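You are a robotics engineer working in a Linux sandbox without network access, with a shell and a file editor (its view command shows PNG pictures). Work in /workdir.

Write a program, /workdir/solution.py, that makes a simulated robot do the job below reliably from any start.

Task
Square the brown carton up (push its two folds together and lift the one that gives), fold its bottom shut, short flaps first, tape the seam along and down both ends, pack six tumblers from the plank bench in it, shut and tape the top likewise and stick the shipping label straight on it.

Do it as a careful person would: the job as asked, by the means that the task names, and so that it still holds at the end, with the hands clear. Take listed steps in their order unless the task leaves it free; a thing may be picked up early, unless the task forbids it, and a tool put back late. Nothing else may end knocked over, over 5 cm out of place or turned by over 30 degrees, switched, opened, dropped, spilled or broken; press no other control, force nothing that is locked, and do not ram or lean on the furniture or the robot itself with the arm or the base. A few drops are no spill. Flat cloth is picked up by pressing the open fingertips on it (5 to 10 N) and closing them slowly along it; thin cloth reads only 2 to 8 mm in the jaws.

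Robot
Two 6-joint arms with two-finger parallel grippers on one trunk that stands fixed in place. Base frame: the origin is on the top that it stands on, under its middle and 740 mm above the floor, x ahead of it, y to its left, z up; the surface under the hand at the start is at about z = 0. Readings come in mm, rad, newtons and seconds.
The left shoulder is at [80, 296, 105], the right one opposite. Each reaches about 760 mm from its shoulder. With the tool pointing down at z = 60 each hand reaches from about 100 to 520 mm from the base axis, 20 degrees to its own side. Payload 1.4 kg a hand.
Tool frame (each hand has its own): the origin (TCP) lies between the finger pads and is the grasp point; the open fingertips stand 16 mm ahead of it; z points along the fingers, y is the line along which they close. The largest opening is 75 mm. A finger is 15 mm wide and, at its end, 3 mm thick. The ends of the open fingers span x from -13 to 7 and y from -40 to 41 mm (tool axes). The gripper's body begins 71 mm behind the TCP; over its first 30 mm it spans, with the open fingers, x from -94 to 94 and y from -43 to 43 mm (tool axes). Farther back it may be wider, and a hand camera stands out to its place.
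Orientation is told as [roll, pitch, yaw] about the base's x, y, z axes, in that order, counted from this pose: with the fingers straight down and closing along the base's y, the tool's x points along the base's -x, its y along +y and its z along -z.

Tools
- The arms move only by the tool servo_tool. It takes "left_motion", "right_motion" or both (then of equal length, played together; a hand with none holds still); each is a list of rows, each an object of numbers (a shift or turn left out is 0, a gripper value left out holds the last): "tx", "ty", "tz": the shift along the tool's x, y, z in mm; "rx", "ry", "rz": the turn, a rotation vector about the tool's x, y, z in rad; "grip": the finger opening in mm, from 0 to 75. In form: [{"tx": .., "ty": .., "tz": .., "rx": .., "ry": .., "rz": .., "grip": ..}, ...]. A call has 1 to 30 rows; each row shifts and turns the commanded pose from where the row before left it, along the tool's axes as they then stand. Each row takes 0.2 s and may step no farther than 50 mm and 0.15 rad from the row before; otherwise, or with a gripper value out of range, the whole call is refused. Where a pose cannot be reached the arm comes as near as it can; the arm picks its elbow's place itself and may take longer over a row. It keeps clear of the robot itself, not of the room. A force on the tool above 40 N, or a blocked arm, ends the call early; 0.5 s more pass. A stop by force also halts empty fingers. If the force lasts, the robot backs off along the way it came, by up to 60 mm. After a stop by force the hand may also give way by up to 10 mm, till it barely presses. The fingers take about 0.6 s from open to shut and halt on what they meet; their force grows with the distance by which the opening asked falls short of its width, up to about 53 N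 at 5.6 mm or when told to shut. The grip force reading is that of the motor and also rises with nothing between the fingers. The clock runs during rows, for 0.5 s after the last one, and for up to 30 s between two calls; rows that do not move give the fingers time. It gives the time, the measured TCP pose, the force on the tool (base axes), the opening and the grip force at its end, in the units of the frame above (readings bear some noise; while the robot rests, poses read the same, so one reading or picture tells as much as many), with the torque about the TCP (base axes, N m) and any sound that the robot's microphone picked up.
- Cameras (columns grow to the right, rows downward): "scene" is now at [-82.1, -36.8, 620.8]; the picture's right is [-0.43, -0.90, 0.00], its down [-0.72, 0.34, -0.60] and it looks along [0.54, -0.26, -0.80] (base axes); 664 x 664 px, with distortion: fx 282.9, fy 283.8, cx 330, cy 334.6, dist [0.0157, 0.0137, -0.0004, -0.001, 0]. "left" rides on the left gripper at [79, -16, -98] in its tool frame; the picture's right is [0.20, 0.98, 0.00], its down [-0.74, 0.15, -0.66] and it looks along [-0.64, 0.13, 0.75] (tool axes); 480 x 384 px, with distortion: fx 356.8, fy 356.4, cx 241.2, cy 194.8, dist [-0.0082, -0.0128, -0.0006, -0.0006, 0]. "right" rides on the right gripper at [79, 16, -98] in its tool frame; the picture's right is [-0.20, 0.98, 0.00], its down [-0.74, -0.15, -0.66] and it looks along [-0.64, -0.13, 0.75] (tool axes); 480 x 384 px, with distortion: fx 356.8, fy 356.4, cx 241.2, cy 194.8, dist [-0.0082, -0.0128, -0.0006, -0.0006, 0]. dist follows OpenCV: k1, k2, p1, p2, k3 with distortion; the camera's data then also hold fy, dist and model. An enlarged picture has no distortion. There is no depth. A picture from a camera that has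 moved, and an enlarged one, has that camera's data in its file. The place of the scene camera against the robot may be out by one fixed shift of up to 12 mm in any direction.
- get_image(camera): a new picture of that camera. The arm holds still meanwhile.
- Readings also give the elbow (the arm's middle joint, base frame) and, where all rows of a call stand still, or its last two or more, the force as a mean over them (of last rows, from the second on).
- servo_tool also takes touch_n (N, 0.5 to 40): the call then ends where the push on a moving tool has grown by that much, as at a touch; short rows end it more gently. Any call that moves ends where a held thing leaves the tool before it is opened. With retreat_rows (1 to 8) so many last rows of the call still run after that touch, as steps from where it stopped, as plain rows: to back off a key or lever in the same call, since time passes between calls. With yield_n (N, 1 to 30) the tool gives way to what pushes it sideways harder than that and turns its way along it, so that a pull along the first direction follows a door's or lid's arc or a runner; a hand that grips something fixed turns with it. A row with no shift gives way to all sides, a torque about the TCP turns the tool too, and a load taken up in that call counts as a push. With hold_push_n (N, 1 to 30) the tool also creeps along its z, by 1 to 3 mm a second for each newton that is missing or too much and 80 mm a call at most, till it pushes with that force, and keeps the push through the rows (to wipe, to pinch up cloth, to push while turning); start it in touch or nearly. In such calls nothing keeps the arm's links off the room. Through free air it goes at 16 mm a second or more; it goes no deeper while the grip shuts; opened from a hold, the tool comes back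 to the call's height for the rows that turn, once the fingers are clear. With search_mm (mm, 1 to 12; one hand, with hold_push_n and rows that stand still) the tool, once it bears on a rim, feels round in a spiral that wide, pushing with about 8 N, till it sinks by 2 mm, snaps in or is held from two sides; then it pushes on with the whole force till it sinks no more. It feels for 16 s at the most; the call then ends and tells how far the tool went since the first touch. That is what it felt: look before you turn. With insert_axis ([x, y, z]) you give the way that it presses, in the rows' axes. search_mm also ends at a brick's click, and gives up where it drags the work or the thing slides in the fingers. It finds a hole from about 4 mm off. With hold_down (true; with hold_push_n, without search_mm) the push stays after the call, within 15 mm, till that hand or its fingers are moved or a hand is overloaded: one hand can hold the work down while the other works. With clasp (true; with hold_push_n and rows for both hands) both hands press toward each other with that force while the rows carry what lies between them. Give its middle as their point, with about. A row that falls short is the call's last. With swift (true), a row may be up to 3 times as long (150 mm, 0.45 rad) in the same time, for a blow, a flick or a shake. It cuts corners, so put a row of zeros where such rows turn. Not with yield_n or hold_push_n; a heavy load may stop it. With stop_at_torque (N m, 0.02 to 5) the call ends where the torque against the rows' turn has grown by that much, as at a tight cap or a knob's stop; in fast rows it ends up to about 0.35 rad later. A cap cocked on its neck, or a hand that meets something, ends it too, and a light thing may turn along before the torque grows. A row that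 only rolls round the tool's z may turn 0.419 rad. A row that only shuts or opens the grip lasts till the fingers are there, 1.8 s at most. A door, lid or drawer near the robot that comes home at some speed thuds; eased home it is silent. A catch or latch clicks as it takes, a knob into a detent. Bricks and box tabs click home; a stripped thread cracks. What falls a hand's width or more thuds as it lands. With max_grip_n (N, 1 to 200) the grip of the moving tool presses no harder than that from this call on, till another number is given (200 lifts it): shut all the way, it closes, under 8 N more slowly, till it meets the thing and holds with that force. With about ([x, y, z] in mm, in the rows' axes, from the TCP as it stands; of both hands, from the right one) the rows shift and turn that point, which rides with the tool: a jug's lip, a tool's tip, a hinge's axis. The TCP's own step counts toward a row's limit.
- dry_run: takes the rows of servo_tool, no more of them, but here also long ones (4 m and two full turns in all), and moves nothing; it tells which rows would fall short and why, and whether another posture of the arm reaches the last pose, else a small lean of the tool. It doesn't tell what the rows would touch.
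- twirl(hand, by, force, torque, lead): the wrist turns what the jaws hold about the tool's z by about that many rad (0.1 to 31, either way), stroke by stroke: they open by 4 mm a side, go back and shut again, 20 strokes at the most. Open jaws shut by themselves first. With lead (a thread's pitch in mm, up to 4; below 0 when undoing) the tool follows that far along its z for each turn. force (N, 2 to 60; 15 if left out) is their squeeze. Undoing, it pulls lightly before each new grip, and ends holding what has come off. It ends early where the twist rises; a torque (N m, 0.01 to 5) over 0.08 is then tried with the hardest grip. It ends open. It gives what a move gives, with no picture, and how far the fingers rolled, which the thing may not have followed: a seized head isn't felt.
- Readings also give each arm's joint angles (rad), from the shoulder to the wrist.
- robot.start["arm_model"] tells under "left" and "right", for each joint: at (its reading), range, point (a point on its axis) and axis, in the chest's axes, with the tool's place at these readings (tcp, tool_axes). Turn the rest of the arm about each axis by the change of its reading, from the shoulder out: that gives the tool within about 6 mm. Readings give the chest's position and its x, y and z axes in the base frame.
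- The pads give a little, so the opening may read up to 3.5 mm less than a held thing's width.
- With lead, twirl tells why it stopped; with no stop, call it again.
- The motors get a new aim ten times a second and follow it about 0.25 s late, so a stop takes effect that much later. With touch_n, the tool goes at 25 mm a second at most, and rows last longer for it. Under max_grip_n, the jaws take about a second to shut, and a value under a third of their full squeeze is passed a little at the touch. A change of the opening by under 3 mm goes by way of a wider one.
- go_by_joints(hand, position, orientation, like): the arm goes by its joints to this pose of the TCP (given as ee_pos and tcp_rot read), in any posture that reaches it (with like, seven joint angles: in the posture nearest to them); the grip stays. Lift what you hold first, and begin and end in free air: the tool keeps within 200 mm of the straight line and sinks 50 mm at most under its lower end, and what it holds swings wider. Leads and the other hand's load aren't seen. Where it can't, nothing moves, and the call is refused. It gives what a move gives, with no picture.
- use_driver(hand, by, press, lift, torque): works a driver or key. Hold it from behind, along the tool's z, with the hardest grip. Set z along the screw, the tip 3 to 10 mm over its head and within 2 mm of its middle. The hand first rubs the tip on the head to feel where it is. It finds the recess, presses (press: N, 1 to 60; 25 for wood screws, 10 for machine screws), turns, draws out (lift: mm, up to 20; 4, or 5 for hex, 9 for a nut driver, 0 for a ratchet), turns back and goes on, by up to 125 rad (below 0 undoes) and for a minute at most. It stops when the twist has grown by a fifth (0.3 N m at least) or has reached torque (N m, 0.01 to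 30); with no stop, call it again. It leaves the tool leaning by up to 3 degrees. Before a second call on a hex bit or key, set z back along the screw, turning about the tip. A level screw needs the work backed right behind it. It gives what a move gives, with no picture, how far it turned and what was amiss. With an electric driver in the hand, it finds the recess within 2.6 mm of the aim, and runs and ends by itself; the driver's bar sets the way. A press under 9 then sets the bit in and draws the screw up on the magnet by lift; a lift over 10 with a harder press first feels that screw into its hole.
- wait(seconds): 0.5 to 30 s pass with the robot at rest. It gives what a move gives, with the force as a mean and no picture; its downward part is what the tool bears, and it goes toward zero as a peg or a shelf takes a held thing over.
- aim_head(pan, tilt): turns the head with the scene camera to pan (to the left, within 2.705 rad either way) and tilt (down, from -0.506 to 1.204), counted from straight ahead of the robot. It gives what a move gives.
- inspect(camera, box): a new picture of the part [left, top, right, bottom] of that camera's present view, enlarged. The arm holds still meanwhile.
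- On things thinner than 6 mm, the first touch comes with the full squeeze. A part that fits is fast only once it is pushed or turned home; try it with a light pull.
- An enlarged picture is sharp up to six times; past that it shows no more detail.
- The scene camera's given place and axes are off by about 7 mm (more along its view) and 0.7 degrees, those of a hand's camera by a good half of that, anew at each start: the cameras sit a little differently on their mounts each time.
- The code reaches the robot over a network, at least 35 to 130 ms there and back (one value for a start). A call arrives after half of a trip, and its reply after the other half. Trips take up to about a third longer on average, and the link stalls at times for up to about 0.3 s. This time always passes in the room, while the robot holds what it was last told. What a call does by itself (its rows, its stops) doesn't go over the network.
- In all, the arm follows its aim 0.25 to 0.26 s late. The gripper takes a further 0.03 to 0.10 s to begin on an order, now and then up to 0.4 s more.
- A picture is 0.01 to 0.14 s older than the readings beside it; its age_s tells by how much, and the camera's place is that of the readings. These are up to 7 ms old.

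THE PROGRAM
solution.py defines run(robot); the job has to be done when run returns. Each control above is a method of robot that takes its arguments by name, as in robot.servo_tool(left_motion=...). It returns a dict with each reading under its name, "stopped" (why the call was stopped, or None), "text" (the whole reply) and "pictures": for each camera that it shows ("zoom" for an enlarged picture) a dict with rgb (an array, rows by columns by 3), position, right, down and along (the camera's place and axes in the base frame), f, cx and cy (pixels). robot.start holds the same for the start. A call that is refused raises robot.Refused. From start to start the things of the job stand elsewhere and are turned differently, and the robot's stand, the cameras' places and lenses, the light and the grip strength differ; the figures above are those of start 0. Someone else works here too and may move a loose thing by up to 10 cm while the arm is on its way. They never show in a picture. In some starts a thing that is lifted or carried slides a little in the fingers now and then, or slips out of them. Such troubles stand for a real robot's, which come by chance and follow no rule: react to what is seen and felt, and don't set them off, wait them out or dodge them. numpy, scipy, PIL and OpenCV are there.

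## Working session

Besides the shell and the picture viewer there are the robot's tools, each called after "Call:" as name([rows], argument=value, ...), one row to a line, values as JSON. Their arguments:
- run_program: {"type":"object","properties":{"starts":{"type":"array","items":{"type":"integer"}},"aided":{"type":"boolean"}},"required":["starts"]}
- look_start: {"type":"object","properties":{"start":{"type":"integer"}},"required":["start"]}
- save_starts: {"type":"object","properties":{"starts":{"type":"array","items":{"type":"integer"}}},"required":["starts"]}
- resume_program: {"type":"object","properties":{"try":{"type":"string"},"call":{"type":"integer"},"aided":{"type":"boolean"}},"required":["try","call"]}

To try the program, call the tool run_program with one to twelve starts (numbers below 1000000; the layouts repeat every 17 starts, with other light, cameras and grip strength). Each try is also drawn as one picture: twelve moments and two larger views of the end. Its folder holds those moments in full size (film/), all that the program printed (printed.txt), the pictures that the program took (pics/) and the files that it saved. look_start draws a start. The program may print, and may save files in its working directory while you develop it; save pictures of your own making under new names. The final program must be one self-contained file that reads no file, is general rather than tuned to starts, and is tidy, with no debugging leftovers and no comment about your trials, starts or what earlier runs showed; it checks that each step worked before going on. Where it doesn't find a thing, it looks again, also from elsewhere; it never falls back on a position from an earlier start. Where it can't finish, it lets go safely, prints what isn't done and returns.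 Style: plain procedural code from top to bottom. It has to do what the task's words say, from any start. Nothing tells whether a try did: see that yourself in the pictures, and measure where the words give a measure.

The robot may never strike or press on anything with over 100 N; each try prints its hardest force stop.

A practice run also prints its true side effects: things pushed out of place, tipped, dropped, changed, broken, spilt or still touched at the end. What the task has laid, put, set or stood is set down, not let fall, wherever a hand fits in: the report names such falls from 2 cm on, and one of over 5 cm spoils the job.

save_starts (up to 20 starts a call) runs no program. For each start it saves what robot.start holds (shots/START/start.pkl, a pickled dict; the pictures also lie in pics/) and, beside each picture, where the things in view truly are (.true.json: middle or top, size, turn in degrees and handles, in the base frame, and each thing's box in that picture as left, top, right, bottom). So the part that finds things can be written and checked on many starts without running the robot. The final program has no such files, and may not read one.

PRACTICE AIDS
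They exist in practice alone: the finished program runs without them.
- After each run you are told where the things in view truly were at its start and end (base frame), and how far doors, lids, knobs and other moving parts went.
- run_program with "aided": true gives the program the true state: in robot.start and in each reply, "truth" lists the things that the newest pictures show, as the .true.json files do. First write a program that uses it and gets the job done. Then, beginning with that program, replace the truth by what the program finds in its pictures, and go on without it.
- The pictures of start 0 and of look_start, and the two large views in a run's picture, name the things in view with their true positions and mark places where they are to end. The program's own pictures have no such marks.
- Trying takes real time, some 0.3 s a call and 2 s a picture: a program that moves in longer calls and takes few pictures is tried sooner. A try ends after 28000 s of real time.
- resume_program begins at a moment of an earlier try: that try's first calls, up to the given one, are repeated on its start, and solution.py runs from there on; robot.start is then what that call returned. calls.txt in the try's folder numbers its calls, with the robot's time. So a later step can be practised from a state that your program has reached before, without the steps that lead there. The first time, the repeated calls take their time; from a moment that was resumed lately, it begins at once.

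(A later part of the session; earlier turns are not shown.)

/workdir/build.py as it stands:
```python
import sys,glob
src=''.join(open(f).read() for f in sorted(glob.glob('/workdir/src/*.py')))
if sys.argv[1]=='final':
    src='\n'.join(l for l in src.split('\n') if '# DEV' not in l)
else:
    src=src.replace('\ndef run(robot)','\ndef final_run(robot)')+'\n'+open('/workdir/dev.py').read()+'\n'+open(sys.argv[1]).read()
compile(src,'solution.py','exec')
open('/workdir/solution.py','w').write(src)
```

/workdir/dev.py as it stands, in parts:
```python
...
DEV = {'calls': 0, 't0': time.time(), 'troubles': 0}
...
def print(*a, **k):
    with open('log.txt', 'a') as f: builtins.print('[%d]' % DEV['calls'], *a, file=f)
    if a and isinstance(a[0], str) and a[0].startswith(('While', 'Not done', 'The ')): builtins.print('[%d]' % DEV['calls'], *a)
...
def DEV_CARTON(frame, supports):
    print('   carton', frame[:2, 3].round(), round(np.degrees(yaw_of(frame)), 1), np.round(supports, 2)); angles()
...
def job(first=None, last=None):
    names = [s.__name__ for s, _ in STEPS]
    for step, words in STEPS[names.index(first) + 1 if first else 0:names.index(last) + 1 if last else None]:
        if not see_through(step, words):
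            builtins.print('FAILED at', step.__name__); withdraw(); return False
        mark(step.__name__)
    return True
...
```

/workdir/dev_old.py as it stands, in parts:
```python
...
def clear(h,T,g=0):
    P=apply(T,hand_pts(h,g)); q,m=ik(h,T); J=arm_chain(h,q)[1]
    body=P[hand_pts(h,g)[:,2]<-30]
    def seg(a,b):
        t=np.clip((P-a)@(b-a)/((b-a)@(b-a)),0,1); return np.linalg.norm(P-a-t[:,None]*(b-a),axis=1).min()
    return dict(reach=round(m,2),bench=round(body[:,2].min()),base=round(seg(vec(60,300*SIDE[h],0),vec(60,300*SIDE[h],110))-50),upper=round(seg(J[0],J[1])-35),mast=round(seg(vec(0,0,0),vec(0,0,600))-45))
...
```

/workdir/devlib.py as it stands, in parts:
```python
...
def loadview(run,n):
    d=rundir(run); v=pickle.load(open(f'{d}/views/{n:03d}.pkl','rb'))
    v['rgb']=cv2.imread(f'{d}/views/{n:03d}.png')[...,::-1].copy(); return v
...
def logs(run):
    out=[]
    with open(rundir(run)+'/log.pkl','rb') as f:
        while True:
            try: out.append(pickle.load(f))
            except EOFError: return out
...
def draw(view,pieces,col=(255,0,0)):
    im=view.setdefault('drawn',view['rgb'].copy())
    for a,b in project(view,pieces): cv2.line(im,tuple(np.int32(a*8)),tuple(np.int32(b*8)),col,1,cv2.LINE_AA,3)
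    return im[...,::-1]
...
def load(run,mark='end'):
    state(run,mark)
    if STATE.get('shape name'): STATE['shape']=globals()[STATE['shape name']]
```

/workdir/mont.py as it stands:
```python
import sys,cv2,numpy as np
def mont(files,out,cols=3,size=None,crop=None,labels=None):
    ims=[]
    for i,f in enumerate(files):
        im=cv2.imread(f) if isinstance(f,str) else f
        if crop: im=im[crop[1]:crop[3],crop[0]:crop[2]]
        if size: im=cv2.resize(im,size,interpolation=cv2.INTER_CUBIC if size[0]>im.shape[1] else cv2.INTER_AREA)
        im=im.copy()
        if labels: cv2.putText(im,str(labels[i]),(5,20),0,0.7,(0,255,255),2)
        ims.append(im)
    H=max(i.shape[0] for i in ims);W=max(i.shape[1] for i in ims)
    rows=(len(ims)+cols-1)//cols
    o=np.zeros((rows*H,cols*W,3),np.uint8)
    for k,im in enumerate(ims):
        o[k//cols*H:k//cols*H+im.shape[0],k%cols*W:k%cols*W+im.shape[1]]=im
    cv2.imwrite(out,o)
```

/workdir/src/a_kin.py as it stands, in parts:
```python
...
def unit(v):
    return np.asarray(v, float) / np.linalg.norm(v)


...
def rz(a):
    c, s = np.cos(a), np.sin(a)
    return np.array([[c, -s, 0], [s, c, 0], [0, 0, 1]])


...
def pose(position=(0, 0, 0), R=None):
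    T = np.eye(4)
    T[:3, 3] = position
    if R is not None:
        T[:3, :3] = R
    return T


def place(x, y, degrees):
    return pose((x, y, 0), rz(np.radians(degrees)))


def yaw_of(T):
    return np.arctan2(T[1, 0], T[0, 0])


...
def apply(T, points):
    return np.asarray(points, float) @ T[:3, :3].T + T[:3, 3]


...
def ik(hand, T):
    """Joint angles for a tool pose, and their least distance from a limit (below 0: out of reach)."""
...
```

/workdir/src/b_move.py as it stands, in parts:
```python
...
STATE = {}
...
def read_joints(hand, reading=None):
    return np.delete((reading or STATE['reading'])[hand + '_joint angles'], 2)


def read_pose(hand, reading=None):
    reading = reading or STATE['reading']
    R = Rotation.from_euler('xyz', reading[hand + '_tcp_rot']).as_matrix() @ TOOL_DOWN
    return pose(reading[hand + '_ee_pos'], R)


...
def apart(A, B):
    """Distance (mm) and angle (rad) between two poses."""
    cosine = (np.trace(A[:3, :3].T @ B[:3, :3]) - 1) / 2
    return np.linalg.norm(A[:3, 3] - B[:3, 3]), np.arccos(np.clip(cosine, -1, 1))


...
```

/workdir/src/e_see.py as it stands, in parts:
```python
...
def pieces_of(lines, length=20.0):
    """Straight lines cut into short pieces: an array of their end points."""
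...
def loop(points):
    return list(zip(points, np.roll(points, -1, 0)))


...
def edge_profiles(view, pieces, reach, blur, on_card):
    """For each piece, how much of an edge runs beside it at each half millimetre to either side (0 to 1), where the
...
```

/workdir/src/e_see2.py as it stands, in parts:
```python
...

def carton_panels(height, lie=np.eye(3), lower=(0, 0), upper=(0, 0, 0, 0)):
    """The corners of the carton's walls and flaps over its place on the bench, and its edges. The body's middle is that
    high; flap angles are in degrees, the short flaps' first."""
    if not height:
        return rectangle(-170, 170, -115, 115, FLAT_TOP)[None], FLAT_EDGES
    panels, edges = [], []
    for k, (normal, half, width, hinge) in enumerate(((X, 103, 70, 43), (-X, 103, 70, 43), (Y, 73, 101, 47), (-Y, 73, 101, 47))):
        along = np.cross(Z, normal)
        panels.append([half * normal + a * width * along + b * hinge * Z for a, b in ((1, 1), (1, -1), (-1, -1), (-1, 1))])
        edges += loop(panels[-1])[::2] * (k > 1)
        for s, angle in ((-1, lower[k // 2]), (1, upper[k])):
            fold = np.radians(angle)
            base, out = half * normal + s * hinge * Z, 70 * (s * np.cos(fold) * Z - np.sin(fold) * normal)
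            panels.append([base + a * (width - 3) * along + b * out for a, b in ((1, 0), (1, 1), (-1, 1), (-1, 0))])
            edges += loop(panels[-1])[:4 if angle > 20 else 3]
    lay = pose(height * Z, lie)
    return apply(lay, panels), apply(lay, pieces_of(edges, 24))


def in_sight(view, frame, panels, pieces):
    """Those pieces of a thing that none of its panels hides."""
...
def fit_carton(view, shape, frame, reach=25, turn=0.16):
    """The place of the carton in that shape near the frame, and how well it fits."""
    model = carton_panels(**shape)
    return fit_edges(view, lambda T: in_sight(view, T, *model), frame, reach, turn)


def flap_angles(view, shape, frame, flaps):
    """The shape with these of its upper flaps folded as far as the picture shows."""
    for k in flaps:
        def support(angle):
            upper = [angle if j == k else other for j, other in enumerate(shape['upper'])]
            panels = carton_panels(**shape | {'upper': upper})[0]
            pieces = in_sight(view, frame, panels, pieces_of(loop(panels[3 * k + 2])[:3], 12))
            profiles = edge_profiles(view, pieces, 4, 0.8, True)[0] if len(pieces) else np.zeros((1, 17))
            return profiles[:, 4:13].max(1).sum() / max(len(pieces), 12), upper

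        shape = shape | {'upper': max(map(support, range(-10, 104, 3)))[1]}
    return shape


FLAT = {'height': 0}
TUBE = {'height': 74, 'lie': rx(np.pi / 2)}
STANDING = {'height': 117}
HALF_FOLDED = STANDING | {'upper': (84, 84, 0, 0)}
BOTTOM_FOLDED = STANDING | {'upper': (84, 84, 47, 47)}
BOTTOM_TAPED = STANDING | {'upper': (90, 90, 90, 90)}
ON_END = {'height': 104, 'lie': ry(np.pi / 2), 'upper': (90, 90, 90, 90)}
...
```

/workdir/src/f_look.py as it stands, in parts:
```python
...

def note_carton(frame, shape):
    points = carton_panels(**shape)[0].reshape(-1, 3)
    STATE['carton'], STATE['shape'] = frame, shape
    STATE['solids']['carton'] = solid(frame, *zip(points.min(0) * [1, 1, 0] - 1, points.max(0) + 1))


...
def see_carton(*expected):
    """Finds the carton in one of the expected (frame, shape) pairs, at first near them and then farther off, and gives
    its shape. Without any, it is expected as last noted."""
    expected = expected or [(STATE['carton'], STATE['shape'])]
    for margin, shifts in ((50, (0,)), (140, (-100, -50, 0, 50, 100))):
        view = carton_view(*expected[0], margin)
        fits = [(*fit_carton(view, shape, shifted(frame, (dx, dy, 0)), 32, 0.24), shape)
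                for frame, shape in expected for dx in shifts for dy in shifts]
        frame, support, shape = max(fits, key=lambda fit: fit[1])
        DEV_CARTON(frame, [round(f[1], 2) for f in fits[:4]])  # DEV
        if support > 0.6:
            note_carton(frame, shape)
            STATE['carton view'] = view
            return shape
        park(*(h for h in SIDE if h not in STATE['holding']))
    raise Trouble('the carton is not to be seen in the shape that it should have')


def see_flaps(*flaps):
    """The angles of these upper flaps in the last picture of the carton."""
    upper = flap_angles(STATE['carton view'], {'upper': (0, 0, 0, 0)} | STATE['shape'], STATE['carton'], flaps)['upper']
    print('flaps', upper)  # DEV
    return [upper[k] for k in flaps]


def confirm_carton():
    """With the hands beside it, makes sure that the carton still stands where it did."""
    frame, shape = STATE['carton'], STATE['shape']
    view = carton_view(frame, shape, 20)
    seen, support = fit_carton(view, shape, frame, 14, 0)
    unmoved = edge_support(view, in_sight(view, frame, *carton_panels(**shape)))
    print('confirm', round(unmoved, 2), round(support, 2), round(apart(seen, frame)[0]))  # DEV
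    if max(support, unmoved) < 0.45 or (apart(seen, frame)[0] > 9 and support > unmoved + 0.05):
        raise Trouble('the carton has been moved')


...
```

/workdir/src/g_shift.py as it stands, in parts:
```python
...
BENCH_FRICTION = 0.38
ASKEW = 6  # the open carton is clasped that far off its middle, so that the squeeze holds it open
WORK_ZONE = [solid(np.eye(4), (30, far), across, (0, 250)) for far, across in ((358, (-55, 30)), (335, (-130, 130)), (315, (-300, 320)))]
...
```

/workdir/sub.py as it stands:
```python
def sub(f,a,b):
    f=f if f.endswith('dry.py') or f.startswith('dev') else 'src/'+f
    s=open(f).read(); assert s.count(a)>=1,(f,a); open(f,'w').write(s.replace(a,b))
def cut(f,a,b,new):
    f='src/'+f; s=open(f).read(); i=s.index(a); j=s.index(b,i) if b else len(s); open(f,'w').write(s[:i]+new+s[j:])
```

```bash
cd /workdir; for s in 0 2 4 9; do ./o 074_start$s 150 | grep -E "flaps|carton \[|fold \(|carry|clasp" | tail -8; done
```

```text
[197] carton [185 -9] -89.4 [0.75 0.43]
[200] fold (45, 4) [-1 66 196] [2 -64 199]
[201] fold (138, 7) [-2 75 114] [-3 -79 113]
[203] fold (np.float64(63.0),) [-0 54 184] [1 -54 183]
[206] carton [183 -12] -91.5 [0.79 0.52]
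[206] flaps [14, 83, 0, 0]
[206] While folding the short bottom flaps: a short bottom flap has not stayed down
[206] ['fold_bottom_short_flaps']
[211] carton [187 -9] -88.4 [0.77 0.46]
[214] fold (45, 4) [1 68 194] [-0 -67 194]
[215] fold (138, 7) [-5 74 114] [-1 -77 113]
[217] fold (np.float64(63.0),) [1 54 183] [1 -56 181]
[220] carton [188 -12] -89.2 [0.69 0.39]
[220] flaps [14, 83, 0, 0]
[220] While folding the short bottom flaps: a short bottom flap has not stayed down
[220] ['fold_bottom_short_flaps']
[189] carton [188 -12] -89.8 [0.74 0.46]
[192] fold (45, 4) [-2 65 196] [1 -67 195]
[193] fold (138, 7) [-3 75 112] [-4 -76 113]
[195] fold (np.float64(63.0),) [-1 54 184] [1 -55 182]
[198] carton [187 -13] -91.1 [0.84 0.57]
[198] flaps [11, 86, 0, 0]
[198] While folding the short bottom flaps: a short bottom flap has not stayed down
[198] ['fold_bottom_short_flaps']
[220] carton [193 -7] -89.8 [0.69]
[223] fold (45, 4) [-2 65 197] [1 -65 198]
[224] fold (138, 7) [-1 74 114] [-3 -77 114]
[226] fold (np.float64(63.0),) [0 55 181] [2 -55 182]
[229] carton [191 -11] -93.1 [0.64 0.44]
[229] flaps [14, 86, 0, 0]
[229] While folding the short bottom flaps: a short bottom flap has not stayed down
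[229] ['fold_bottom_short_flaps']
```

```bash
cd /workdir; cat > t.py <<'EOF'
from devlib import *
ims=[]
for r,c in (('074_start0',206),('074_start9',229)):
    load(r,'end')
    v=loadview(r,c); f=STATE['carton']
    sh=HALF_FOLDED
    for a in range(-10,104,6):
        panels = carton_panels(**sh | {'upper': (a,84,0,0)})[0]
        pieces = in_sight(v, f, panels, pieces_of(loop(panels[2])[:3], 12))
        p=edge_profiles(v, pieces, 4, 0.8, True)[0]
        print(a,len(pieces),round(float(p[:,4:13].max(1).sum()/max(len(pieces),12)),2),end=' | ')
    print()
    panels = carton_panels(**sh | {'upper': (14,84,0,0)})[0]
    draw(v,in_sight(v, f, panels, pieces_of(loop(panels[2])[:3], 12)))
    ims.append(draw(v,in_sight(v,f,*carton_panels(**sh)),(0,255,0)))
cv2.imwrite('v/a.png',np.hstack(ims))
EOF
python3 t.py
```

```text
-10 22 0.25 | -4 21 0.21 | 2 18 0.16 | 8 17 0.22 | 14 17 0.66 | 20 17 0.18 | 26 17 0.11 | 32 17 0.11 | 38 17 0.12 | 44 16 0.16 | 50 16 0.14 | 56 16 0.14 | 62 16 0.16 | 68 15 0.16 | 74 15 0.22 | 80 15 0.29 | 86 15 0.35 | 92 14 0.46 | 98 14 0.42 | 
-10 22 0.32 | -4 22 0.28 | 2 17 0.18 | 8 17 0.26 | 14 17 0.64 | 20 17 0.19 | 26 17 0.16 | 32 17 0.09 | 38 17 0.1 | 44 16 0.11 | 50 16 0.15 | 56 16 0.16 | 62 16 0.2 | 68 15 0.25 | 74 15 0.33 | 80 15 0.3 | 86 14 0.26 | 92 14 0.36 | 98 14 0.35 | 
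```

View /workdir/v/a.png

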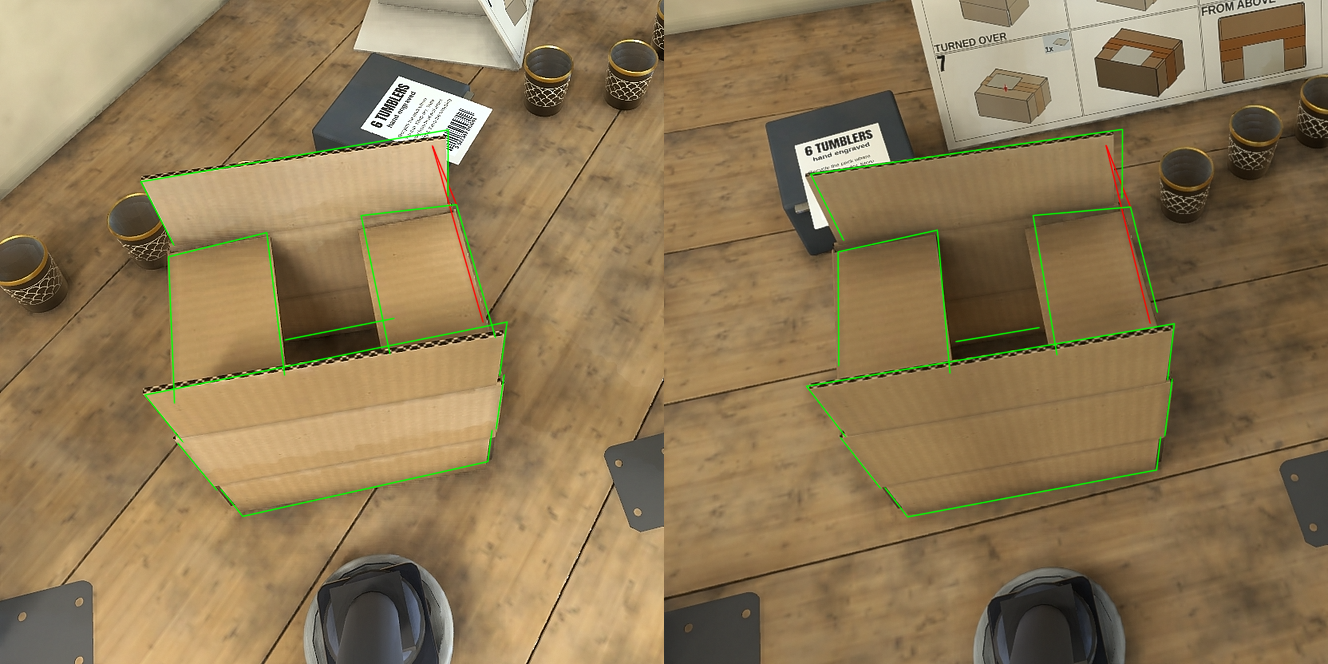

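```bash
cd /workdir; cat > t.py <<'EOF'
from sub import sub, cut
cut('e_see2.py','def flap_angles','FLAT = {','''def flap_angles(view, shape, frame, flaps):
    """The shape with these of its upper flaps folded as far as the picture shows. A flap that doesn't show stands up."""
    for k in flaps:
        def support(angle):
            upper = [angle if j == k else other for j, other in enumerate(shape['upper'])]
            panels = carton_panels(**shape | {'upper': upper})[0]
            flap = panels[3 * k + 2]
            pieces = in_sight(view, frame, panels, np.vstack([pieces_of(loop(flap)[:3], 12), pieces_of([flap[1:3]], 12)]))
            eye, a, b = view['T'][:3, 3], *apply(frame, flap[[0, 3]])
            pieces = pieces[np.abs((pieces.mean(1) - eye) @ unit(np.cross(a - eye, b - eye))) > 7]
            profiles = edge_profiles(view, pieces, 5, 0.8, True)[0] if len(pieces) else np.zeros((1, 21))
            return profiles[:, 4:17].max(1).sum() / max(len(pieces), 18), upper

        best, upper = max(map(support, range(-10, 104, 3)))
        print('flap', k, upper[k], round(best, 2))  # DEV
        shape = shape | {'upper': [0 if j == k and best < 0.3 else angle for j, angle in enumerate(upper)]}
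    return shape


''')
sub('e_see2.py',"HALF_FOLDED = STANDING | {'upper': (84, 84, 0, 0)}","HALF_FOLDED = STANDING | {'upper': (90, 90, 0, 0)}")
sub('e_see2.py',"BOTTOM_FOLDED = STANDING | {'upper': (84, 84, 47, 47)}","BOTTOM_FOLDED = STANDING | {'upper': (90, 90, 52, 52)}")
sub('g_shift.py','ASKEW = 6 ','ASKEW = 5 ')
EOF
python3 t.py
cat > t.py <<'EOF'
from devlib import *
import builtins
def tr(v,key): return [round(t['now']) for t in v['truth'] if 'now' in t and key in t['name']]
out=[]
import devlib
devlib.print=lambda *a: out.append(a[1:])
for r,c,sh,fl in (('074_start0',206,HALF_FOLDED,(0,1)),('074_start2',220,HALF_FOLDED,(0,1)),('074_start4',198,HALF_FOLDED,(0,1)),('074_start9',229,HALF_FOLDED,(0,1)),('072_start0',192,HALF_FOLDED,(0,1)),('072_start0',183,HALF_FOLDED,(0,1)),('074_start9',220,HALF_FOLDED,(0,1)),('072_start0',209,BOTTOM_FOLDED,(2,3)),('072_start0',200,BOTTOM_FOLDED,(2,3)),('072_start0',233,BOTTOM_FOLDED,(2,3))):
    load(r,'end'); v=loadview(r,c); f=v['carton']
    f,s=max((fit_carton(v,x,f,32,.24) for x in (STANDING,HALF_FOLDED,BOTTOM_FOLDED)),key=lambda a:a[1]); out.clear()
    flap_angles(v,sh,f,fl); print(r,c,round(s,2),out,tr(v,'bottom flap'))
EOF
python3 t.py
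```

```text
074_start0 206 0.82 [(0, 95, np.float64(0.88)), (1, 86, np.float64(0.96))] [-2, 91, 90, -1]
074_start2 220 0.71 [(0, 95, np.float64(0.94)), (1, 80, np.float64(0.98))] [90, -2, 90, -2]
074_start4 198 0.87 [(0, 92, np.float64(0.96)), (1, 86, np.float64(0.94))] [-2, 90, 90, -1]
074_start9 229 0.64 [(0, 17, np.float64(0.44)), (1, 83, np.float64(0.97))] [-2, 90, 90, -2]
072_start0 192 0.88 [(0, 92, np.float64(0.91)), (1, 92, np.float64(0.95))] [0, 91, 90, 0]
072_start0 183 0.85 [(0, 2, np.float64(0.65)), (1, 2, np.float64(0.97))] [1, 1, 0, 0]
074_start9 220 0.72 [(0, 2, np.float64(0.85)), (1, 2, np.float64(0.97))] [1, 1, -1, 0]
072_start0 209 0.9 [(2, 53, np.float64(0.99)), (3, 50, np.float64(0.79))] [52, 90, 52, 90]
072_start0 200 0.86 [(2, 8, np.float64(0.83)), (3, 5, np.float64(0.68))] [0, 0, 90, 90]
072_start0 233 0.71 [(2, 68, np.float64(0.53)), (3, 74, np.float64(0.54))] [75, 90, 75, 90]
```

```bash
cd /workdir; cat > t.py <<'EOF'
from sub import sub, cut
sub('e_see2.py','''lower=(0, 0), upper=(0, 0, 0, 0)):
    """The corners of the carton's walls and flaps over its place on the bench, and its edges. The body's middle is that
    high; flap angles are in degrees, the short flaps' first."""''','''lower=(0, 0), upper=(0, 0, 0, 0), skew=0):
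    """The corners of the carton's walls and flaps over its place on the bench, and its edges. The body's middle is that
    high; flap angles are in degrees, the short flaps' first; the short walls are out of square by skew."""''')
sub('e_see2.py','''    lay = pose(height * Z, lie)
''','''    lay = pose(height * Z, lie @ np.column_stack([X, rz(np.radians(skew)) @ Y, Z]))
''')
sub('f_look.py','''def note_carton(frame, shape):
    points = carton_panels(**shape)[0].reshape(-1, 3)
    STATE['carton'], STATE['shape'] = frame, shape
''','''def note_carton(frame, shape, skew=0):
    points = carton_panels(**shape)[0].reshape(-1, 3)
    STATE['carton'], STATE['shape'], STATE['skew'] = frame, shape, skew
''')
sub('f_look.py','''        DEV_CARTON(frame, [round(f[1], 2) for f in fits[:4]])  # DEV
        if support > 0.6:
            note_carton(frame, shape)
''','''        skew = 0
        if shape is not FLAT and 'lower' not in shape:
            frame, support, skew = max(((*fit_carton(view, shape | {'skew': skew}, frame @ place(0, 0, -skew / 3), 8, 0), skew)
                                        for skew in (0, 2.5, -2.5, 5, -5, 8, -8)), key=lambda fit: fit[1] - abs(fit[2]) / 200)
        DEV_CARTON(frame, [round(f[1], 2) for f in fits[:4]] + [support, skew])  # DEV
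        if support > 0.6:
            note_carton(frame, shape, skew)
''')
sub('f_look.py','''    upper = flap_angles(STATE['carton view'], {'upper': (0, 0, 0, 0)} | STATE['shape'], STATE['carton'], flaps)['upper']
''','''    shape = {'upper': (0, 0, 0, 0), 'skew': STATE['skew']} | STATE['shape']
    upper = flap_angles(STATE['carton view'], shape, STATE['carton'], flaps)['upper']
''')
sub('f_look.py','''    frame, shape = STATE['carton'], STATE['shape']
    view =''','''    frame, shape = STATE['carton'], STATE['shape'] | {'skew': STATE['skew']}
    view =''')
EOF
python3 t.py
cat > t.py <<'EOF'
from devlib import *
import builtins,time
def tr(v,key): return [round(t['now']) for t in v['truth'] if 'now' in t and key in t['name']]
out=[]
import devlib
devlib.print=lambda *a: out.append(a[1:])
devlib.DEV_CARTON=lambda f,s: out.append((f[:2,3].round(),round(np.degrees(yaw_of(f)),1),np.round(s,2)))
for r,c,sh,fl in (('074_start0',206,HALF_FOLDED,(0,1)),('074_start2',220,HALF_FOLDED,(0,1)),('074_start4',198,HALF_FOLDED,(0,1)),('074_start9',229,HALF_FOLDED,(0,1)),('072_start0',177,STANDING,(0,1)),('074_start9',220,STANDING,(0,1)),('072_start0',209,BOTTOM_FOLDED,(2,3)),('072_start2',167,TUBE,())):
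    load(r,'end'); v=loadview(r,c); f=v['carton']; devlib.carton_view=lambda *a: v
    out.clear(); t0=time.time(); see_carton((f,sh)); see_flaps(*fl); I=[t for t in v['truth'] if t['name']=='brown carton inside']
    builtins.print(r,c,out[:-1],tr(v,'bottom flap'),tr(v,'left wall'),[(t['top'],t['yaw']) for t in I],round(time.time()-t0,1))
EOF
python3 t.py
```

```text
074_start0 206 [(array([183., -10.]), np.float64(-94.1), array([0.82, 0.89, 2.5 ])), (0, 95, np.float64(0.92)), (1, 86, np.float64(0.96))] [-2, 91, 90, -1] [92] [([181.0, -13.0, 156.0], -94.0)] 2.0
074_start2 220 [(array([185., -10.]), np.float64(-92.0), array([0.71, 0.76, 2.5 ])), (0, 95, np.float64(0.94)), (1, 83, np.float64(0.98))] [90, -2, 90, -2] [92] [([190.0, -15.0, 156.0], -92.0)] 2.0
074_start4 198 [(array([188., -11.]), np.float64(-92.9), array([0.87, 0.92, 2.5 ])), (0, 95, np.float64(0.96)), (1, 89, np.float64(0.94))] [-2, 90, 90, -1] [92] [([188.0, -15.0, 156.0], -92.0)] 1.7
074_start9 229 [(array([191.,  -6.]), np.float64(-95.7), array([0.64, 0.75, 5.  ])), (0, 98, np.float64(0.93)), (1, 92, np.float64(0.94))] [-2, 90, 90, -2] [92] [([190.0, -12.0, 156.0], -93.0)] 1.3
072_start0 177 [(array([178.,  -5.]), np.float64(-94.2), array([0.76, 0.9 , 5.  ])), (0, 2, np.float64(0.82)), (1, 2, np.float64(0.97))] [1, 0, 0, 0] [94] [([178.0, -12.0, 156.0], -94.0)] 1.5
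074_start9 220 [(array([191.,  -4.]), np.float64(-95.2), array([0.72, 0.82, 5.  ])), (0, 2, np.float64(0.97)), (1, 5, np.float64(0.86))] [1, 1, -1, 0] [94] [([191.0, -11.0, 156.0], -94.0)] 1.5
072_start0 209 [(array([189., -36.]), np.float64(11.7), array([ 0.9 ,  0.91, -2.5 ])), (2, 56, np.float64(0.99)), (3, 50, np.float64(0.78))] [52, 90, 52, 90] [89] [([189.0, -37.0, 156.0], -168.0)] 1.7
072_start2 167 [(array([207.,  69.]), np.float64(-95.1), array([ 0.85,  0.88, -2.5 ]))] [0, 1] [87] [([171.0, 73.0, 74.0], -95.0)] 0.9
```

```bash
cd /workdir; cat > e.py <<'EOF'
def experiment(robot):
    DEV['halt']=2; job()
EOF
python3 build.py e.py; ./dd 4 | tail -1
```

```text
== return_feeder cpu 0 sim 0 
```

Call:
run_program(starts=[0,2,9], aided=true)

```text
start 0: the program ran to its end; ended at 595 s after 318 calls; force stops 0; side effects: tape gun is still touched; carton back bottom is still touched; carton front bottom is still touched; picture: runs/075_start0/film.png
truly, at the start (base frame, mm): tumbler middle [315.0, -142.0, 29.0], turned -34.0 degrees; brown carton inside top [215.0, -459.0, 74.0], turned -48.0 degrees; tumbler middle [351.0, -256.0, 29.0], turned -64.0 degrees; tumbler middle [171.0, -127.0, 29.0], turned -77.0 degrees; tumbler middle [250.0, -197.0, 29.0], turned -54.0 degrees; tumbler middle [475.0, -276.0, 29.0], turned -133.0 degrees; tumbler middle [272.0, -50.0, 29.0], turned -69.0 degrees; shipping label middle [414.0, -134.0, 75.0], turned -40.0 degrees; brown carton front top flap middle [306.0, -379.0, 2.0], turned to 0.0 degrees (shut 90.0, open 0.0); brown carton left top flap middle [283.0, -359.0, 8.0], turned to 0.0 degrees (shut 90.0, open 0.0); label feeder middle [436.0, -109.0, 38.0], turned -40.0 degrees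; brown carton back top flap middle [399.0, -483.0, 11.0], turned to 0.0 degrees (shut 90.0, open 0.0); brown carton left wall middle [225.0, -410.0, 8.0], turned to 2.0 degrees (shut 90.0, open 0.0); brown carton back wall middle [338.0, -537.0, 11.0], turned to 178.0 degrees (shut 90.0, open 0.0); brown carton left bottom flap middle [167.0, -462.0, 8.0], turned to 0.0 degrees (shut 90.0, open 0.0); brown carton front bottom flap middle [184.0, -487.0, 2.0], turned to 0.0 degrees (shut 90.0, open 0.0)
truly, at the end (base frame, mm): brown carton middle [179.0, 40.0, 116.0], turned -170.0 degrees; tumbler middle [443.0, -363.0, 29.0], turned -80.0 degrees; brown carton inside top [191.0, -31.0, 156.0], turned -170.0 degrees; tumbler middle [397.0, 41.0, 29.0], turned 100.0 degrees; tumbler middle [381.0, 139.0, 29.0], turned -38.0 degrees; tumbler middle [501.0, -439.0, 29.0], turned -21.0 degrees; tumbler middle [358.0, 241.0, 29.0], turned -73.0 degrees; tumbler middle [475.0, -276.0, 29.0], turned -133.0 degrees; shipping label middle [414.0, -134.0, 75.0], turned -40.0 degrees; brown carton back bottom flap middle [191.0, -68.0, 171.0], turned to 75.1 degrees (shut 90.0, open 0.0); brown carton right bottom flap middle [123.0, -44.0, 158.0], turned to 90.2 degrees (shut 90.0, open 0.0); brown carton front bottom flap middle [185.0, 6.0, 171.0], turned to 74.9 degrees (shut 90.0, open 0.0); red tape gun middle [323.0, -572.0, 111.0], turned 42.0 degrees; brown carton back wall middle [197.0, -102.0, 116.0], turned to 92.8 degrees (shut 90.0, open 0.0); brown carton right wall middle [88.0, -49.0, 116.0], turned to 87.2 degrees (shut 90.0, open 0.0); brown carton left bottom flap middle [253.0, -18.0, 158.0], turned to 90.2 degrees (shut 90.0, open 0.0)
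truly, parts that move: brown carton front top flap turns from 90 (shut) to 0 (open) degrees: 0 at the start, 0 to 0.7 on the way, 0.6 at the end; brown carton left top flap turns from 90 (shut) to 0 (open) degrees: 0 at the start, 0 to 0 on the way, 0 at the end; brown carton back top flap turns from 90 (shut) to 0 (open) degrees: 0 at the start, 0 to 0.7 on the way, 0.7 at the end; brown carton left wall turns from 90 (shut) to 0 (open) degrees: 2 at the start, 2 to 135 on the way, 87.2 at the end; brown carton back wall turns from 90 (shut) to 0 (open) degrees: 178 at the start, 45 to 178 on the way, 92.8 at the end; brown carton left bottom flap turns from 90 (shut) to 0 (open) degrees: 0 at the start, 0 to 153 on the way, 90.2 at the end; brown carton front bottom flap turns from 90 (shut) to 0 (open) degrees: 0 at the start, -1.3 to 90.4 on the way, 74.9 at the end; brown carton back bottom flap turns from 90 (shut) to 0 (open) degrees: 0 at the start, -1.5 to 90.4 on the way, 75.1 at the end
[226] While taping the bottom: a move ended early: stopped in row 19 (left hand): the arm was blocked (hand on something outside); the commanded pose is now the measured one
[316] While taping the bottom: a move ended early: stopped in row 5 (left hand): the arm was blocked (hand on something outside); the commanded pose is now the measured one
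halted
calls 318 clock 595 real 872

start 2: the program ran to its end; ended at 1138 s after 550 calls; force stops 0; side effects: none; picture: runs/075_start2/film.png
truly, at the start (base frame, mm): tumbler middle [269.0, 6.0, 29.0], turned -106.0 degrees; brown carton inside top [144.0, -153.0, 74.0], turned -86.0 degrees; tumbler middle [337.0, 95.0, 29.0], turned -98.0 degrees; tumbler middle [184.0, 84.0, 29.0], turned -82.0 degrees; tumbler middle [309.0, 208.0, 29.0], turned -109.0 degrees; tumbler middle [212.0, 179.0, 29.0], turned -66.0 degrees; tumbler middle [186.0, 9.0, 29.0], turned -96.0 degrees; shipping label middle [384.0, -43.0, 75.0], turned -92.0 degrees; brown carton back top flap middle [275.0, -283.0, 11.0], turned to 0.0 degrees (shut 90.0, open 0.0); carton leaflet middle [591.0, -367.0, 133.0], turned -81.0 degrees; brown carton back wall middle [194.0, -289.0, 11.0], turned to 178.0 degrees (shut 90.0, open 0.0); brown carton front top flap middle [264.0, -143.0, 2.0], turned to 0.0 degrees (shut 90.0, open 0.0); brown carton left top flap middle [258.0, -114.0, 8.0], turned to 0.0 degrees (shut 90.0, open 0.0); label feeder middle [417.0, -45.0, 38.0], turned -92.0 degrees; red tape gun middle [173.0, -487.0, 29.0], turned 15.0 degrees; brown carton left wall middle [181.0, -120.0, 8.0], turned to 2.0 degrees (shut 90.0, open 0.0)
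truly, at the end (base frame, mm): brown carton middle [186.0, 43.0, 49.0], turned 8.0 degrees; tumbler middle [196.0, 4.0, 33.0], turned -144.0 degrees; shipping label middle [440.0, -39.0, 75.0], turned -95.0 degrees; brown carton back top flap middle [208.0, -63.0, 93.0], turned to 90.1 degrees (shut 90.0, open 0.0)
truly, parts that move: brown carton back top flap turns from 90 (shut) to 0 (open) degrees: 0 at the start, 0 to 90.3 on the way, 90.1 at the end; brown carton back wall turns from 90 (shut) to 0 (open) degrees: 178 at the start, 45 to 178 on the way, 92.8 at the end; brown carton front top flap turns from 90 (shut) to 0 (open) degrees: 0 at the start, -1.8 to 90.3 on the way, 90.1 at the end; brown carton left top flap turns from 90 (shut) to 0 (open) degrees: 0 at the start, 0 to 113.3 on the way, 89.8 at the end; brown carton left wall turns from 90 (shut) to 0 (open) degrees: 2 at the start, 2 to 135 on the way, 87.2 at the end; brown carton left bottom flap turns from 90 (shut) to 0 (open) degrees: 0 at the start, 0 to 153.1 on the way, 89.6 at the end; brown carton front bottom flap turns from 90 (shut) to 0 (open) degrees: 0 at the start, 0 to 90.3 on the way, 89.2 at the end; brown carton back bottom flap turns from 90 (shut) to 0 (open) degrees: 0 at the start, -0.4 to 90.4 on the way, 89.5 at the end
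[122] While making room: a move ended early: stopped in row 30 (left hand): the arm was blocked (hand on something outside); the commanded pose is now the measured one
[548] While taping the top: the carton is not to be seen in the shape that it should have
halted
calls 550 clock 1111 real 1841

start 9: the program ran to its end; ended at 530 s after 279 calls; force stops 0; side effects: tape gun is still touched; carton back bottom is still touched; carton front bottom is still touched; picture: runs/075_start9/film.png
truly, at the start (base frame, mm): tumbler middle [189.0, 83.0, 29.0], turned -100.0 degrees; brown carton inside top [94.0, -78.0, 74.0], turned -91.0 degrees; tumbler middle [343.0, -130.0, 29.0], turned -110.0 degrees; tumbler middle [199.0, 161.0, 29.0], turned -60.0 degrees; tumbler middle [369.0, 267.0, 29.0], turned -89.0 degrees; tumbler middle [278.0, 168.0, 29.0], turned -63.0 degrees; tumbler middle [208.0, 301.0, 29.0], turned -79.0 degrees; shipping label middle [312.0, 22.0, 75.0], turned -81.0 degrees; carton leaflet middle [588.0, -196.0, 133.0], turned -88.0 degrees; brown carton back top flap middle [213.0, -220.0, 11.0], turned to 0.0 degrees (shut 90.0, open 0.0); red tape gun middle [194.0, -430.0, 29.0], turned 0.0 degrees; label feeder middle [344.0, 26.0, 38.0], turned -81.0 degrees; brown carton back wall middle [132.0, -219.0, 11.0], turned to 178.0 degrees (shut 90.0, open 0.0); brown carton front top flap middle [215.0, -80.0, 2.0], turned to 0.0 degrees (shut 90.0, open 0.0); brown carton left top flap middle [212.0, -50.0, 8.0], turned to 0.0 degrees (shut 90.0, open 0.0); brown carton back bottom flap middle [51.0, -218.0, 11.0], turned to 0.0 degrees (shut 90.0, open 0.0)
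truly, at the end (base frame, mm): brown carton middle [181.0, 40.0, 117.0], turned -170.0 degrees; tumbler middle [360.0, 344.0, 29.0], turned -74.0 degrees; brown carton inside top [193.0, -30.0, 156.0], turned -170.0 degrees; tumbler middle [360.0, -203.0, 29.0], turned -125.0 degrees; tumbler middle [276.0, 403.0, 29.0], turned -10.0 degrees; tumbler middle [198.0, 441.0, 29.0], turned -74.0 degrees; tumbler middle [403.0, -281.0, 29.0], turned 130.0 degrees; tumbler middle [419.0, -382.0, 29.0], turned 176.0 degrees; shipping label middle [411.0, 95.0, 75.0], turned -82.0 degrees; brown carton back bottom flap middle [192.0, -69.0, 172.0], turned to 73.8 degrees (shut 90.0, open 0.0); brown carton right bottom flap middle [124.0, -44.0, 158.0], turned to 89.8 degrees (shut 90.0, open 0.0); brown carton front bottom flap middle [186.0, 7.0, 172.0], turned to 73.6 degrees (shut 90.0, open 0.0); red tape gun middle [181.0, -440.0, 124.0], turned 0.0 degrees; brown carton back wall middle [198.0, -102.0, 116.0], turned to 92.8 degrees (shut 90.0, open 0.0); brown carton right wall middle [89.0, -48.0, 116.0], turned to 87.2 degrees (shut 90.0, open 0.0); brown carton left bottom flap middle [254.0, -18.0, 158.0], turned to 89.8 degrees (shut 90.0, open 0.0)
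truly, parts that move: brown carton back top flap turns from 90 (shut) to 0 (open) degrees: 0 at the start, -0.2 to 0.8 on the way, 0.6 at the end; brown carton back wall turns from 90 (shut) to 0 (open) degrees: 178 at the start, 45 to 178 on the way, 92.8 at the end; brown carton front top flap turns from 90 (shut) to 0 (open) degrees: 0 at the start, 0 to 2.2 on the way, 2.2 at the end; brown carton left top flap turns from 90 (shut) to 0 (open) degrees: 0 at the start, 0 to 0 on the way, 0 at the end; brown carton back bottom flap turns from 90 (shut) to 0 (open) degrees: 0 at the start, -0.9 to 90.3 on the way, 73.8 at the end; brown carton left wall turns from 90 (shut) to 0 (open) degrees: 2 at the start, 2 to 135 on the way, 87.5 at the end; brown carton left bottom flap turns from 90 (shut) to 0 (open) degrees: 0 at the start, 0 to 152.1 on the way, 89.8 at the end; brown carton front bottom flap turns from 90 (shut) to 0 (open) degrees: 0 at the start, 0 to 90.3 on the way, 73.6 at the end
[229] While taping the bottom: a move ended early: stopped in row 19 (left hand): the arm was blocked (hand on something outside); the commanded pose is now the measured one
[277] While taping the bottom: a move ended early: stopped in row 19 (left hand): the arm was blocked (hand on something outside); the commanded pose is now the measured one
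halted
calls 279 clock 530 real 762
```

```bash
cd /workdir; cat > t.py <<'EOF'
from devlib import *
for r,calls in (('075_start0',(224,226,314,315,316)),('075_start9',(229,)),('075_start2',(122,))):
    load(r,'end'); print(r,STATE['offset']['left'])
    for n,cmd,rd in logs(r):
        if n in calls:
            qc=ik('left',cmd['left'])[0]; q=read_joints('left',rd)
            print(n,'cmd',cmd['left'][:3,3].round(),qc,'\n   q',q,'err',qc-q,rd['left_force'],rd['left_torque'],[l[:230] for l in rd['text'].split('\n') if 'stopp' in l][:1])
EOF
python3 t.py; ./o 075_start2 | grep -n -E "palm" ; ./o 075_start0 | grep palm; ./o 075_start9 | grep palm
```

```text
075_start0 [ 0.01 -0.02 -0.   -0.02  0.02 -0.04]
224 cmd [167. -57. 245.] [ 1.19 -0.52  2.39 -0.18  1.39  0.03] 
   q [ 1.2  -0.53  2.38 -0.15  1.41  0.03] err [-0.    0.01  0.01 -0.02 -0.02 -0.01] [1.9, -0.8, 3.3] [0.1, -0.01, 0.02] []
226 cmd [151.  -9.  83.] [ 1.18 -0.46  2.75 -0.27  1.38  0.03] 
   q [ 1.2  -0.52  2.69 -0.56  1.4   0.05] err [-0.01  0.05  0.06  0.29 -0.01 -0.02] [-1.1, -0.5, 1.1] [-0.08, 0.08, 0.1] ['stopped in row 19 (left hand): the arm was blocked (hand on something outside); the commanded pose is now the measured one']
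315 cmd [150.  -9.  84.] [ 1.17 -0.47  2.75 -0.27  1.34  0.02] 
   q [ 1.17 -0.51  2.7  -0.48  1.34  0.03] err [-0.    0.04  0.05  0.21  0.   -0.01] [1.1, -1.2, 9.5] [-0.01, 0.01, 0.02] []
316 cmd [148.  14.  50.] [ 1.16 -0.45  2.78 -0.18  1.37  0.02] 
   q [ 1.17 -0.51  2.71 -0.58  1.33  0.04] err [-0.01  0.06  0.08  0.4   0.04 -0.02] [-1.4, 2.3, 1.2] [-0.04, 0.12, 0.01] ['stopped in row 5 (left hand): the arm was blocked (hand on something outside); the commanded pose is now the measured one']
075_start9 [ 0.02 -0.03  0.01 -0.05  0.05  0.02]
229 cmd [151.  -5.  76.] [ 1.16 -0.45  2.75 -0.24  1.34 -0.04] 
   q [ 1.16 -0.5   2.69 -0.51  1.34 -0.03] err [-0.    0.05  0.06  0.27 -0.   -0.01] [-0.8, 1.8, 1.1] [-0.01, 0.12, 0.13] ['stopped in row 19 (left hand): the arm was blocked (hand on something outside); the commanded pose is now the measured one']
075_start2 [ 0.    0.   -0.01  0.13  0.03 -0.02]
122 cmd [461. -62. 121.] [ 0.57  0.55  1.36  0.53  0.81 -1.  ] 
   q [ 0.48  0.56  1.4   0.71  1.05 -1.02] err [ 0.09 -0.01 -0.04 -0.18 -0.24  0.02] [1.0, -0.6, -0.4] [0.11, -0.01, 0.0] ['stopped in row 30 (left hand): the arm was blocked (hand on something outside); the commanded pose is now the measured one']
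89:[233] palm 25
93:[238] palm 25
215:[502] palm 14.345669551339682
219:[507] palm 25
[223] palm 25
[312] palm 25
[226] palm 25
[274] palm 25
```

```bash
cd /workdir; HIDE='take|C=|tight' W=110 ./o 075_start2 236 300
```

```text
/workdir/runs/075_start2
[238] carton [188 -31] 10.0 0.73
[238] palm 25
[241] gun sideways -1.25 0.48
[242] roll (-130, -52, 88, 0, 0) [123 -1 -60] 21.9 
[243] roll (-116, -52, 88, 5.5, -1) [112 2 -55] 21.9 
[244] roll (-116, -25, 88, 5.5, -0.5) [111 -0 -32] 21.9 rip
[245] roll (-116, -4, 88, 5.5, -0.5) [111 -0 -11] 21.9 rip
[246] roll (-116, -4, 88, 1.5, 0) [115 -3 -10] 21.9 
[247] roll (-92, 17, 88, 0, 0) [90 3 16] 21.9 
[248] roll (-88, 12, 88, 0.5, 5.5) [87 3 14] 21.9 rip
[249] roll (-48, 12, 88, 0.5, 5.5) [54 1 14] 21.9 rip
[254] roll (-10, 12, 70, 1, 5) [6 -1 14] 21.9 rip, rip
[255] roll (35, 12, 55, 1, 5) [-37 -2 12] 21.9 rip, rip
[256] roll (70, 12, 42, 1, 5) [-70 -1 12] 21.9 rip, rip
[257] roll (95, 12, 35, 1, 5) [-95 -0 12] 21.9 rip
[258] roll (126, -11, 30, 0, 0) [-131 3 -16] 21.9 
[260] roll (116, -25, 30, -6, 0.7) [-109 -7 -24] 21.9 rip
[261] roll (116, -52, 30, -6, 0.7) [-110 -2 -51] 21.9 rip
[263] roll (116, -52, 42, -4, 0) [-109 -1 -53] 21.9 
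[264] HEARD snap
[264] roll (116, -52, 52, -4, 0) [-109 2 -53] 21.9 snap
[265] roll (145, 30, 55, 0, 0) [-150 5 25] 21.9 
[278] carton [192 -33] 11.1 [0.61 0.59 0.66 -2.5 ]
[278] tape shows [np.float64(1.0), np.float64(1.0)]
[278] MARK tape_bottom clock 559.5 real 814 cpu 106
[278] clasp left 16 0.55 [22 37 37]
[278] clasp right 14 0.7 [37 37 37]
[280] confirm 0.67 0.64 1
[286] carton [174 -47] 6.5 [0.81 0.39 0.85 0 ]
[286] carry 19 4 margin 14
[288] confirm 0.83 0.82 1
[292] carton [187 -42] 8.2 [0.83 0.84 0 ]
[292] clasp left 20 0.25 [22 37 37]
[292] clasp right 27 0.5 [37 37 30]
[294] confirm 0.82 0.82 0
[300] carton [197 -43] 2.7 [0.49 0.33 0.49 0 ]
```

```bash
cd /workdir; cat > t.py <<'EOF'
from devlib import *
for r,calls in (('075_start2',(234,236,237,251,252,253,259,505,506)),('053_start2',(479,480)),('075_start0',(226,315))):
    load(r,'end'); L=logs(r)
    for i,(n,cmd,rd) in enumerate(L):
        if n in calls:
            qc=ik('left',cmd['left'])[0]; q=read_joints('left',rd)
            print(r,n,cmd['left'][:3,3].round(),qc,'err',qc-q,np.round(apart(cmd['left'],read_pose('left',rd)),2),rd['left_force'],round(rd['clock']-L[i-1][2]['clock'],1))
print([rd['text'] for n,c,rd in logs('075_start0') if n==226][0][:1200])
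EOF
python3 t.py
```

```text
075_start2 234 [135. -61. 289.] [ 1.33 -0.58  2.4  -0.29  1.49  0.01] err [ 0.    0.   -0.    0.   -0.01  0.  ] [2.02 0.01] [0.4, 0.4, 2.6] 3.5
075_start2 236 [127. -25. 121.] [ 1.32 -0.55  2.77 -0.37  1.48  0.01] err [-0.    0.03  0.06  0.22  0.01 -0.04] [91.3   0.31] [-0.5, 1.2, 9.9] 4.8
075_start2 237 [126.  -8.  85.] [ 1.32 -0.53  2.8  -0.28  1.5   0.04] err [-0.01  0.06  0.08  0.31  0.03 -0.03] [128.44   0.44] [-1.6, 2.6, 12.0] 1.4
075_start2 251 [135. -61. 234.] [ 1.33 -0.55  2.61 -0.53  1.49  0.01] err [-0.    0.   -0.    0.01  0.    0.  ] [1.85 0.01] [0.4, 2.8, -1.5] 3.5
075_start2 252 [175.  44. 161.] [ 0.77 -0.43  2.23  0.7   0.72 -0.76] err [-0.    0.03  0.04  0.09  0.09  0.  ] [45.47  0.19] [1.9, 1.3, 12.0] 4.3
075_start2 253 [169.  57. 141.] [ 0.77 -0.41  2.25  0.76  0.77 -0.77] err [-0.    0.05  0.06  0.14  0.14  0.  ] [67.21  0.29] [1.7, 1.2, 16.2] 1.7
075_start2 259 [158.  60. 139.] [ 0.78 -0.41  2.26  0.79  0.74 -0.76] err [ 0.    0.05  0.06  0.16  0.14 -0.  ] [68.73  0.31] [1.0, 1.9, 13.8] 0.9
075_start2 505 [127. -14.  61.] [ 1.3  -0.39  2.92 -0.62  1.46  0.  ] err [-0.01  0.03  0.05  0.23  0.01 -0.04] [91.17  0.32] [1.4, -6.4, 8.2] 4.7
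075_start2 506 [125.   5.  30.] [ 1.3  -0.36  2.95 -0.55  1.48  0.03] err [-0.01  0.05  0.07  0.31  0.04 -0.03] [122.7    0.43] [-5.1, -1.5, 13.5] 1.4
053_start2 480 [112.   2.  27.] [ 1.29 -0.34  2.9  -0.46  1.37 -0.04] err [-0.02  0.06  0.08  0.3   0.06 -0.06] [127.24   0.44] [-1.6, 0.5, 13.6] 7.4
075_start0 226 [151.  -9.  83.] [ 1.18 -0.46  2.75 -0.27  1.38  0.03] err [-0.01  0.05  0.06  0.29 -0.01 -0.02] [112.51   0.39] [-1.1, -0.5, 1.1] 5.3
075_start0 315 [150.  -9.  84.] [ 1.17 -0.47  2.75 -0.27  1.34  0.02] err [-0.    0.04  0.05  0.21  0.   -0.01] [87.95  0.31] [1.1, -1.2, 9.5] 4.8
clock: 486.3
left_ee_pos: [162.7, -47.0, 188.8]
left_tcp_rot: [-0.85, -1.496, -0.52]
left_force: [-1.1, -0.5, 1.1]
left_torque: [-0.08, 0.08, 0.1]
left_finger_gap: 50.0
left_grip_force: 0.2
left_joint angles: [1.197, -0.515, 0.0, 2.691, -0.555, 1.396, 0.049]
left_elbow: [20.8, 403.8, 333.4]
right_ee_pos: [284.3, -625.3, 120.4]
right_tcp_rot: [0.051, 0.077, -2.344]
right_force: [0.5, 0.1, -3.5]
right_torque: [-0.27, 0.18, -0.01]
right_finger_gap: 21.8
right_grip_force: 52.9
right_joint angles: [-1.11, 0.511, 0.0, 1.216, 1.393, 1.482, 1.237]
right_elbow: [125.8, -434.1, 334.7]
left joints allow a turn about the tool's z of: [2.094, -1.92]
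chest position: [0.0, 0.1, 105.1]
chest axes: [[1.0, 0.0, 0.0], [0.0, 1.0, 0.0001], [0.0, -0.0001, 1.0]]
head pan, tilt: [-0.251, 1.0]
stops so far: 1
stopped in row 19 (left hand): the arm was blocked (hand on something outside); the commanded pose is now the measured one
```

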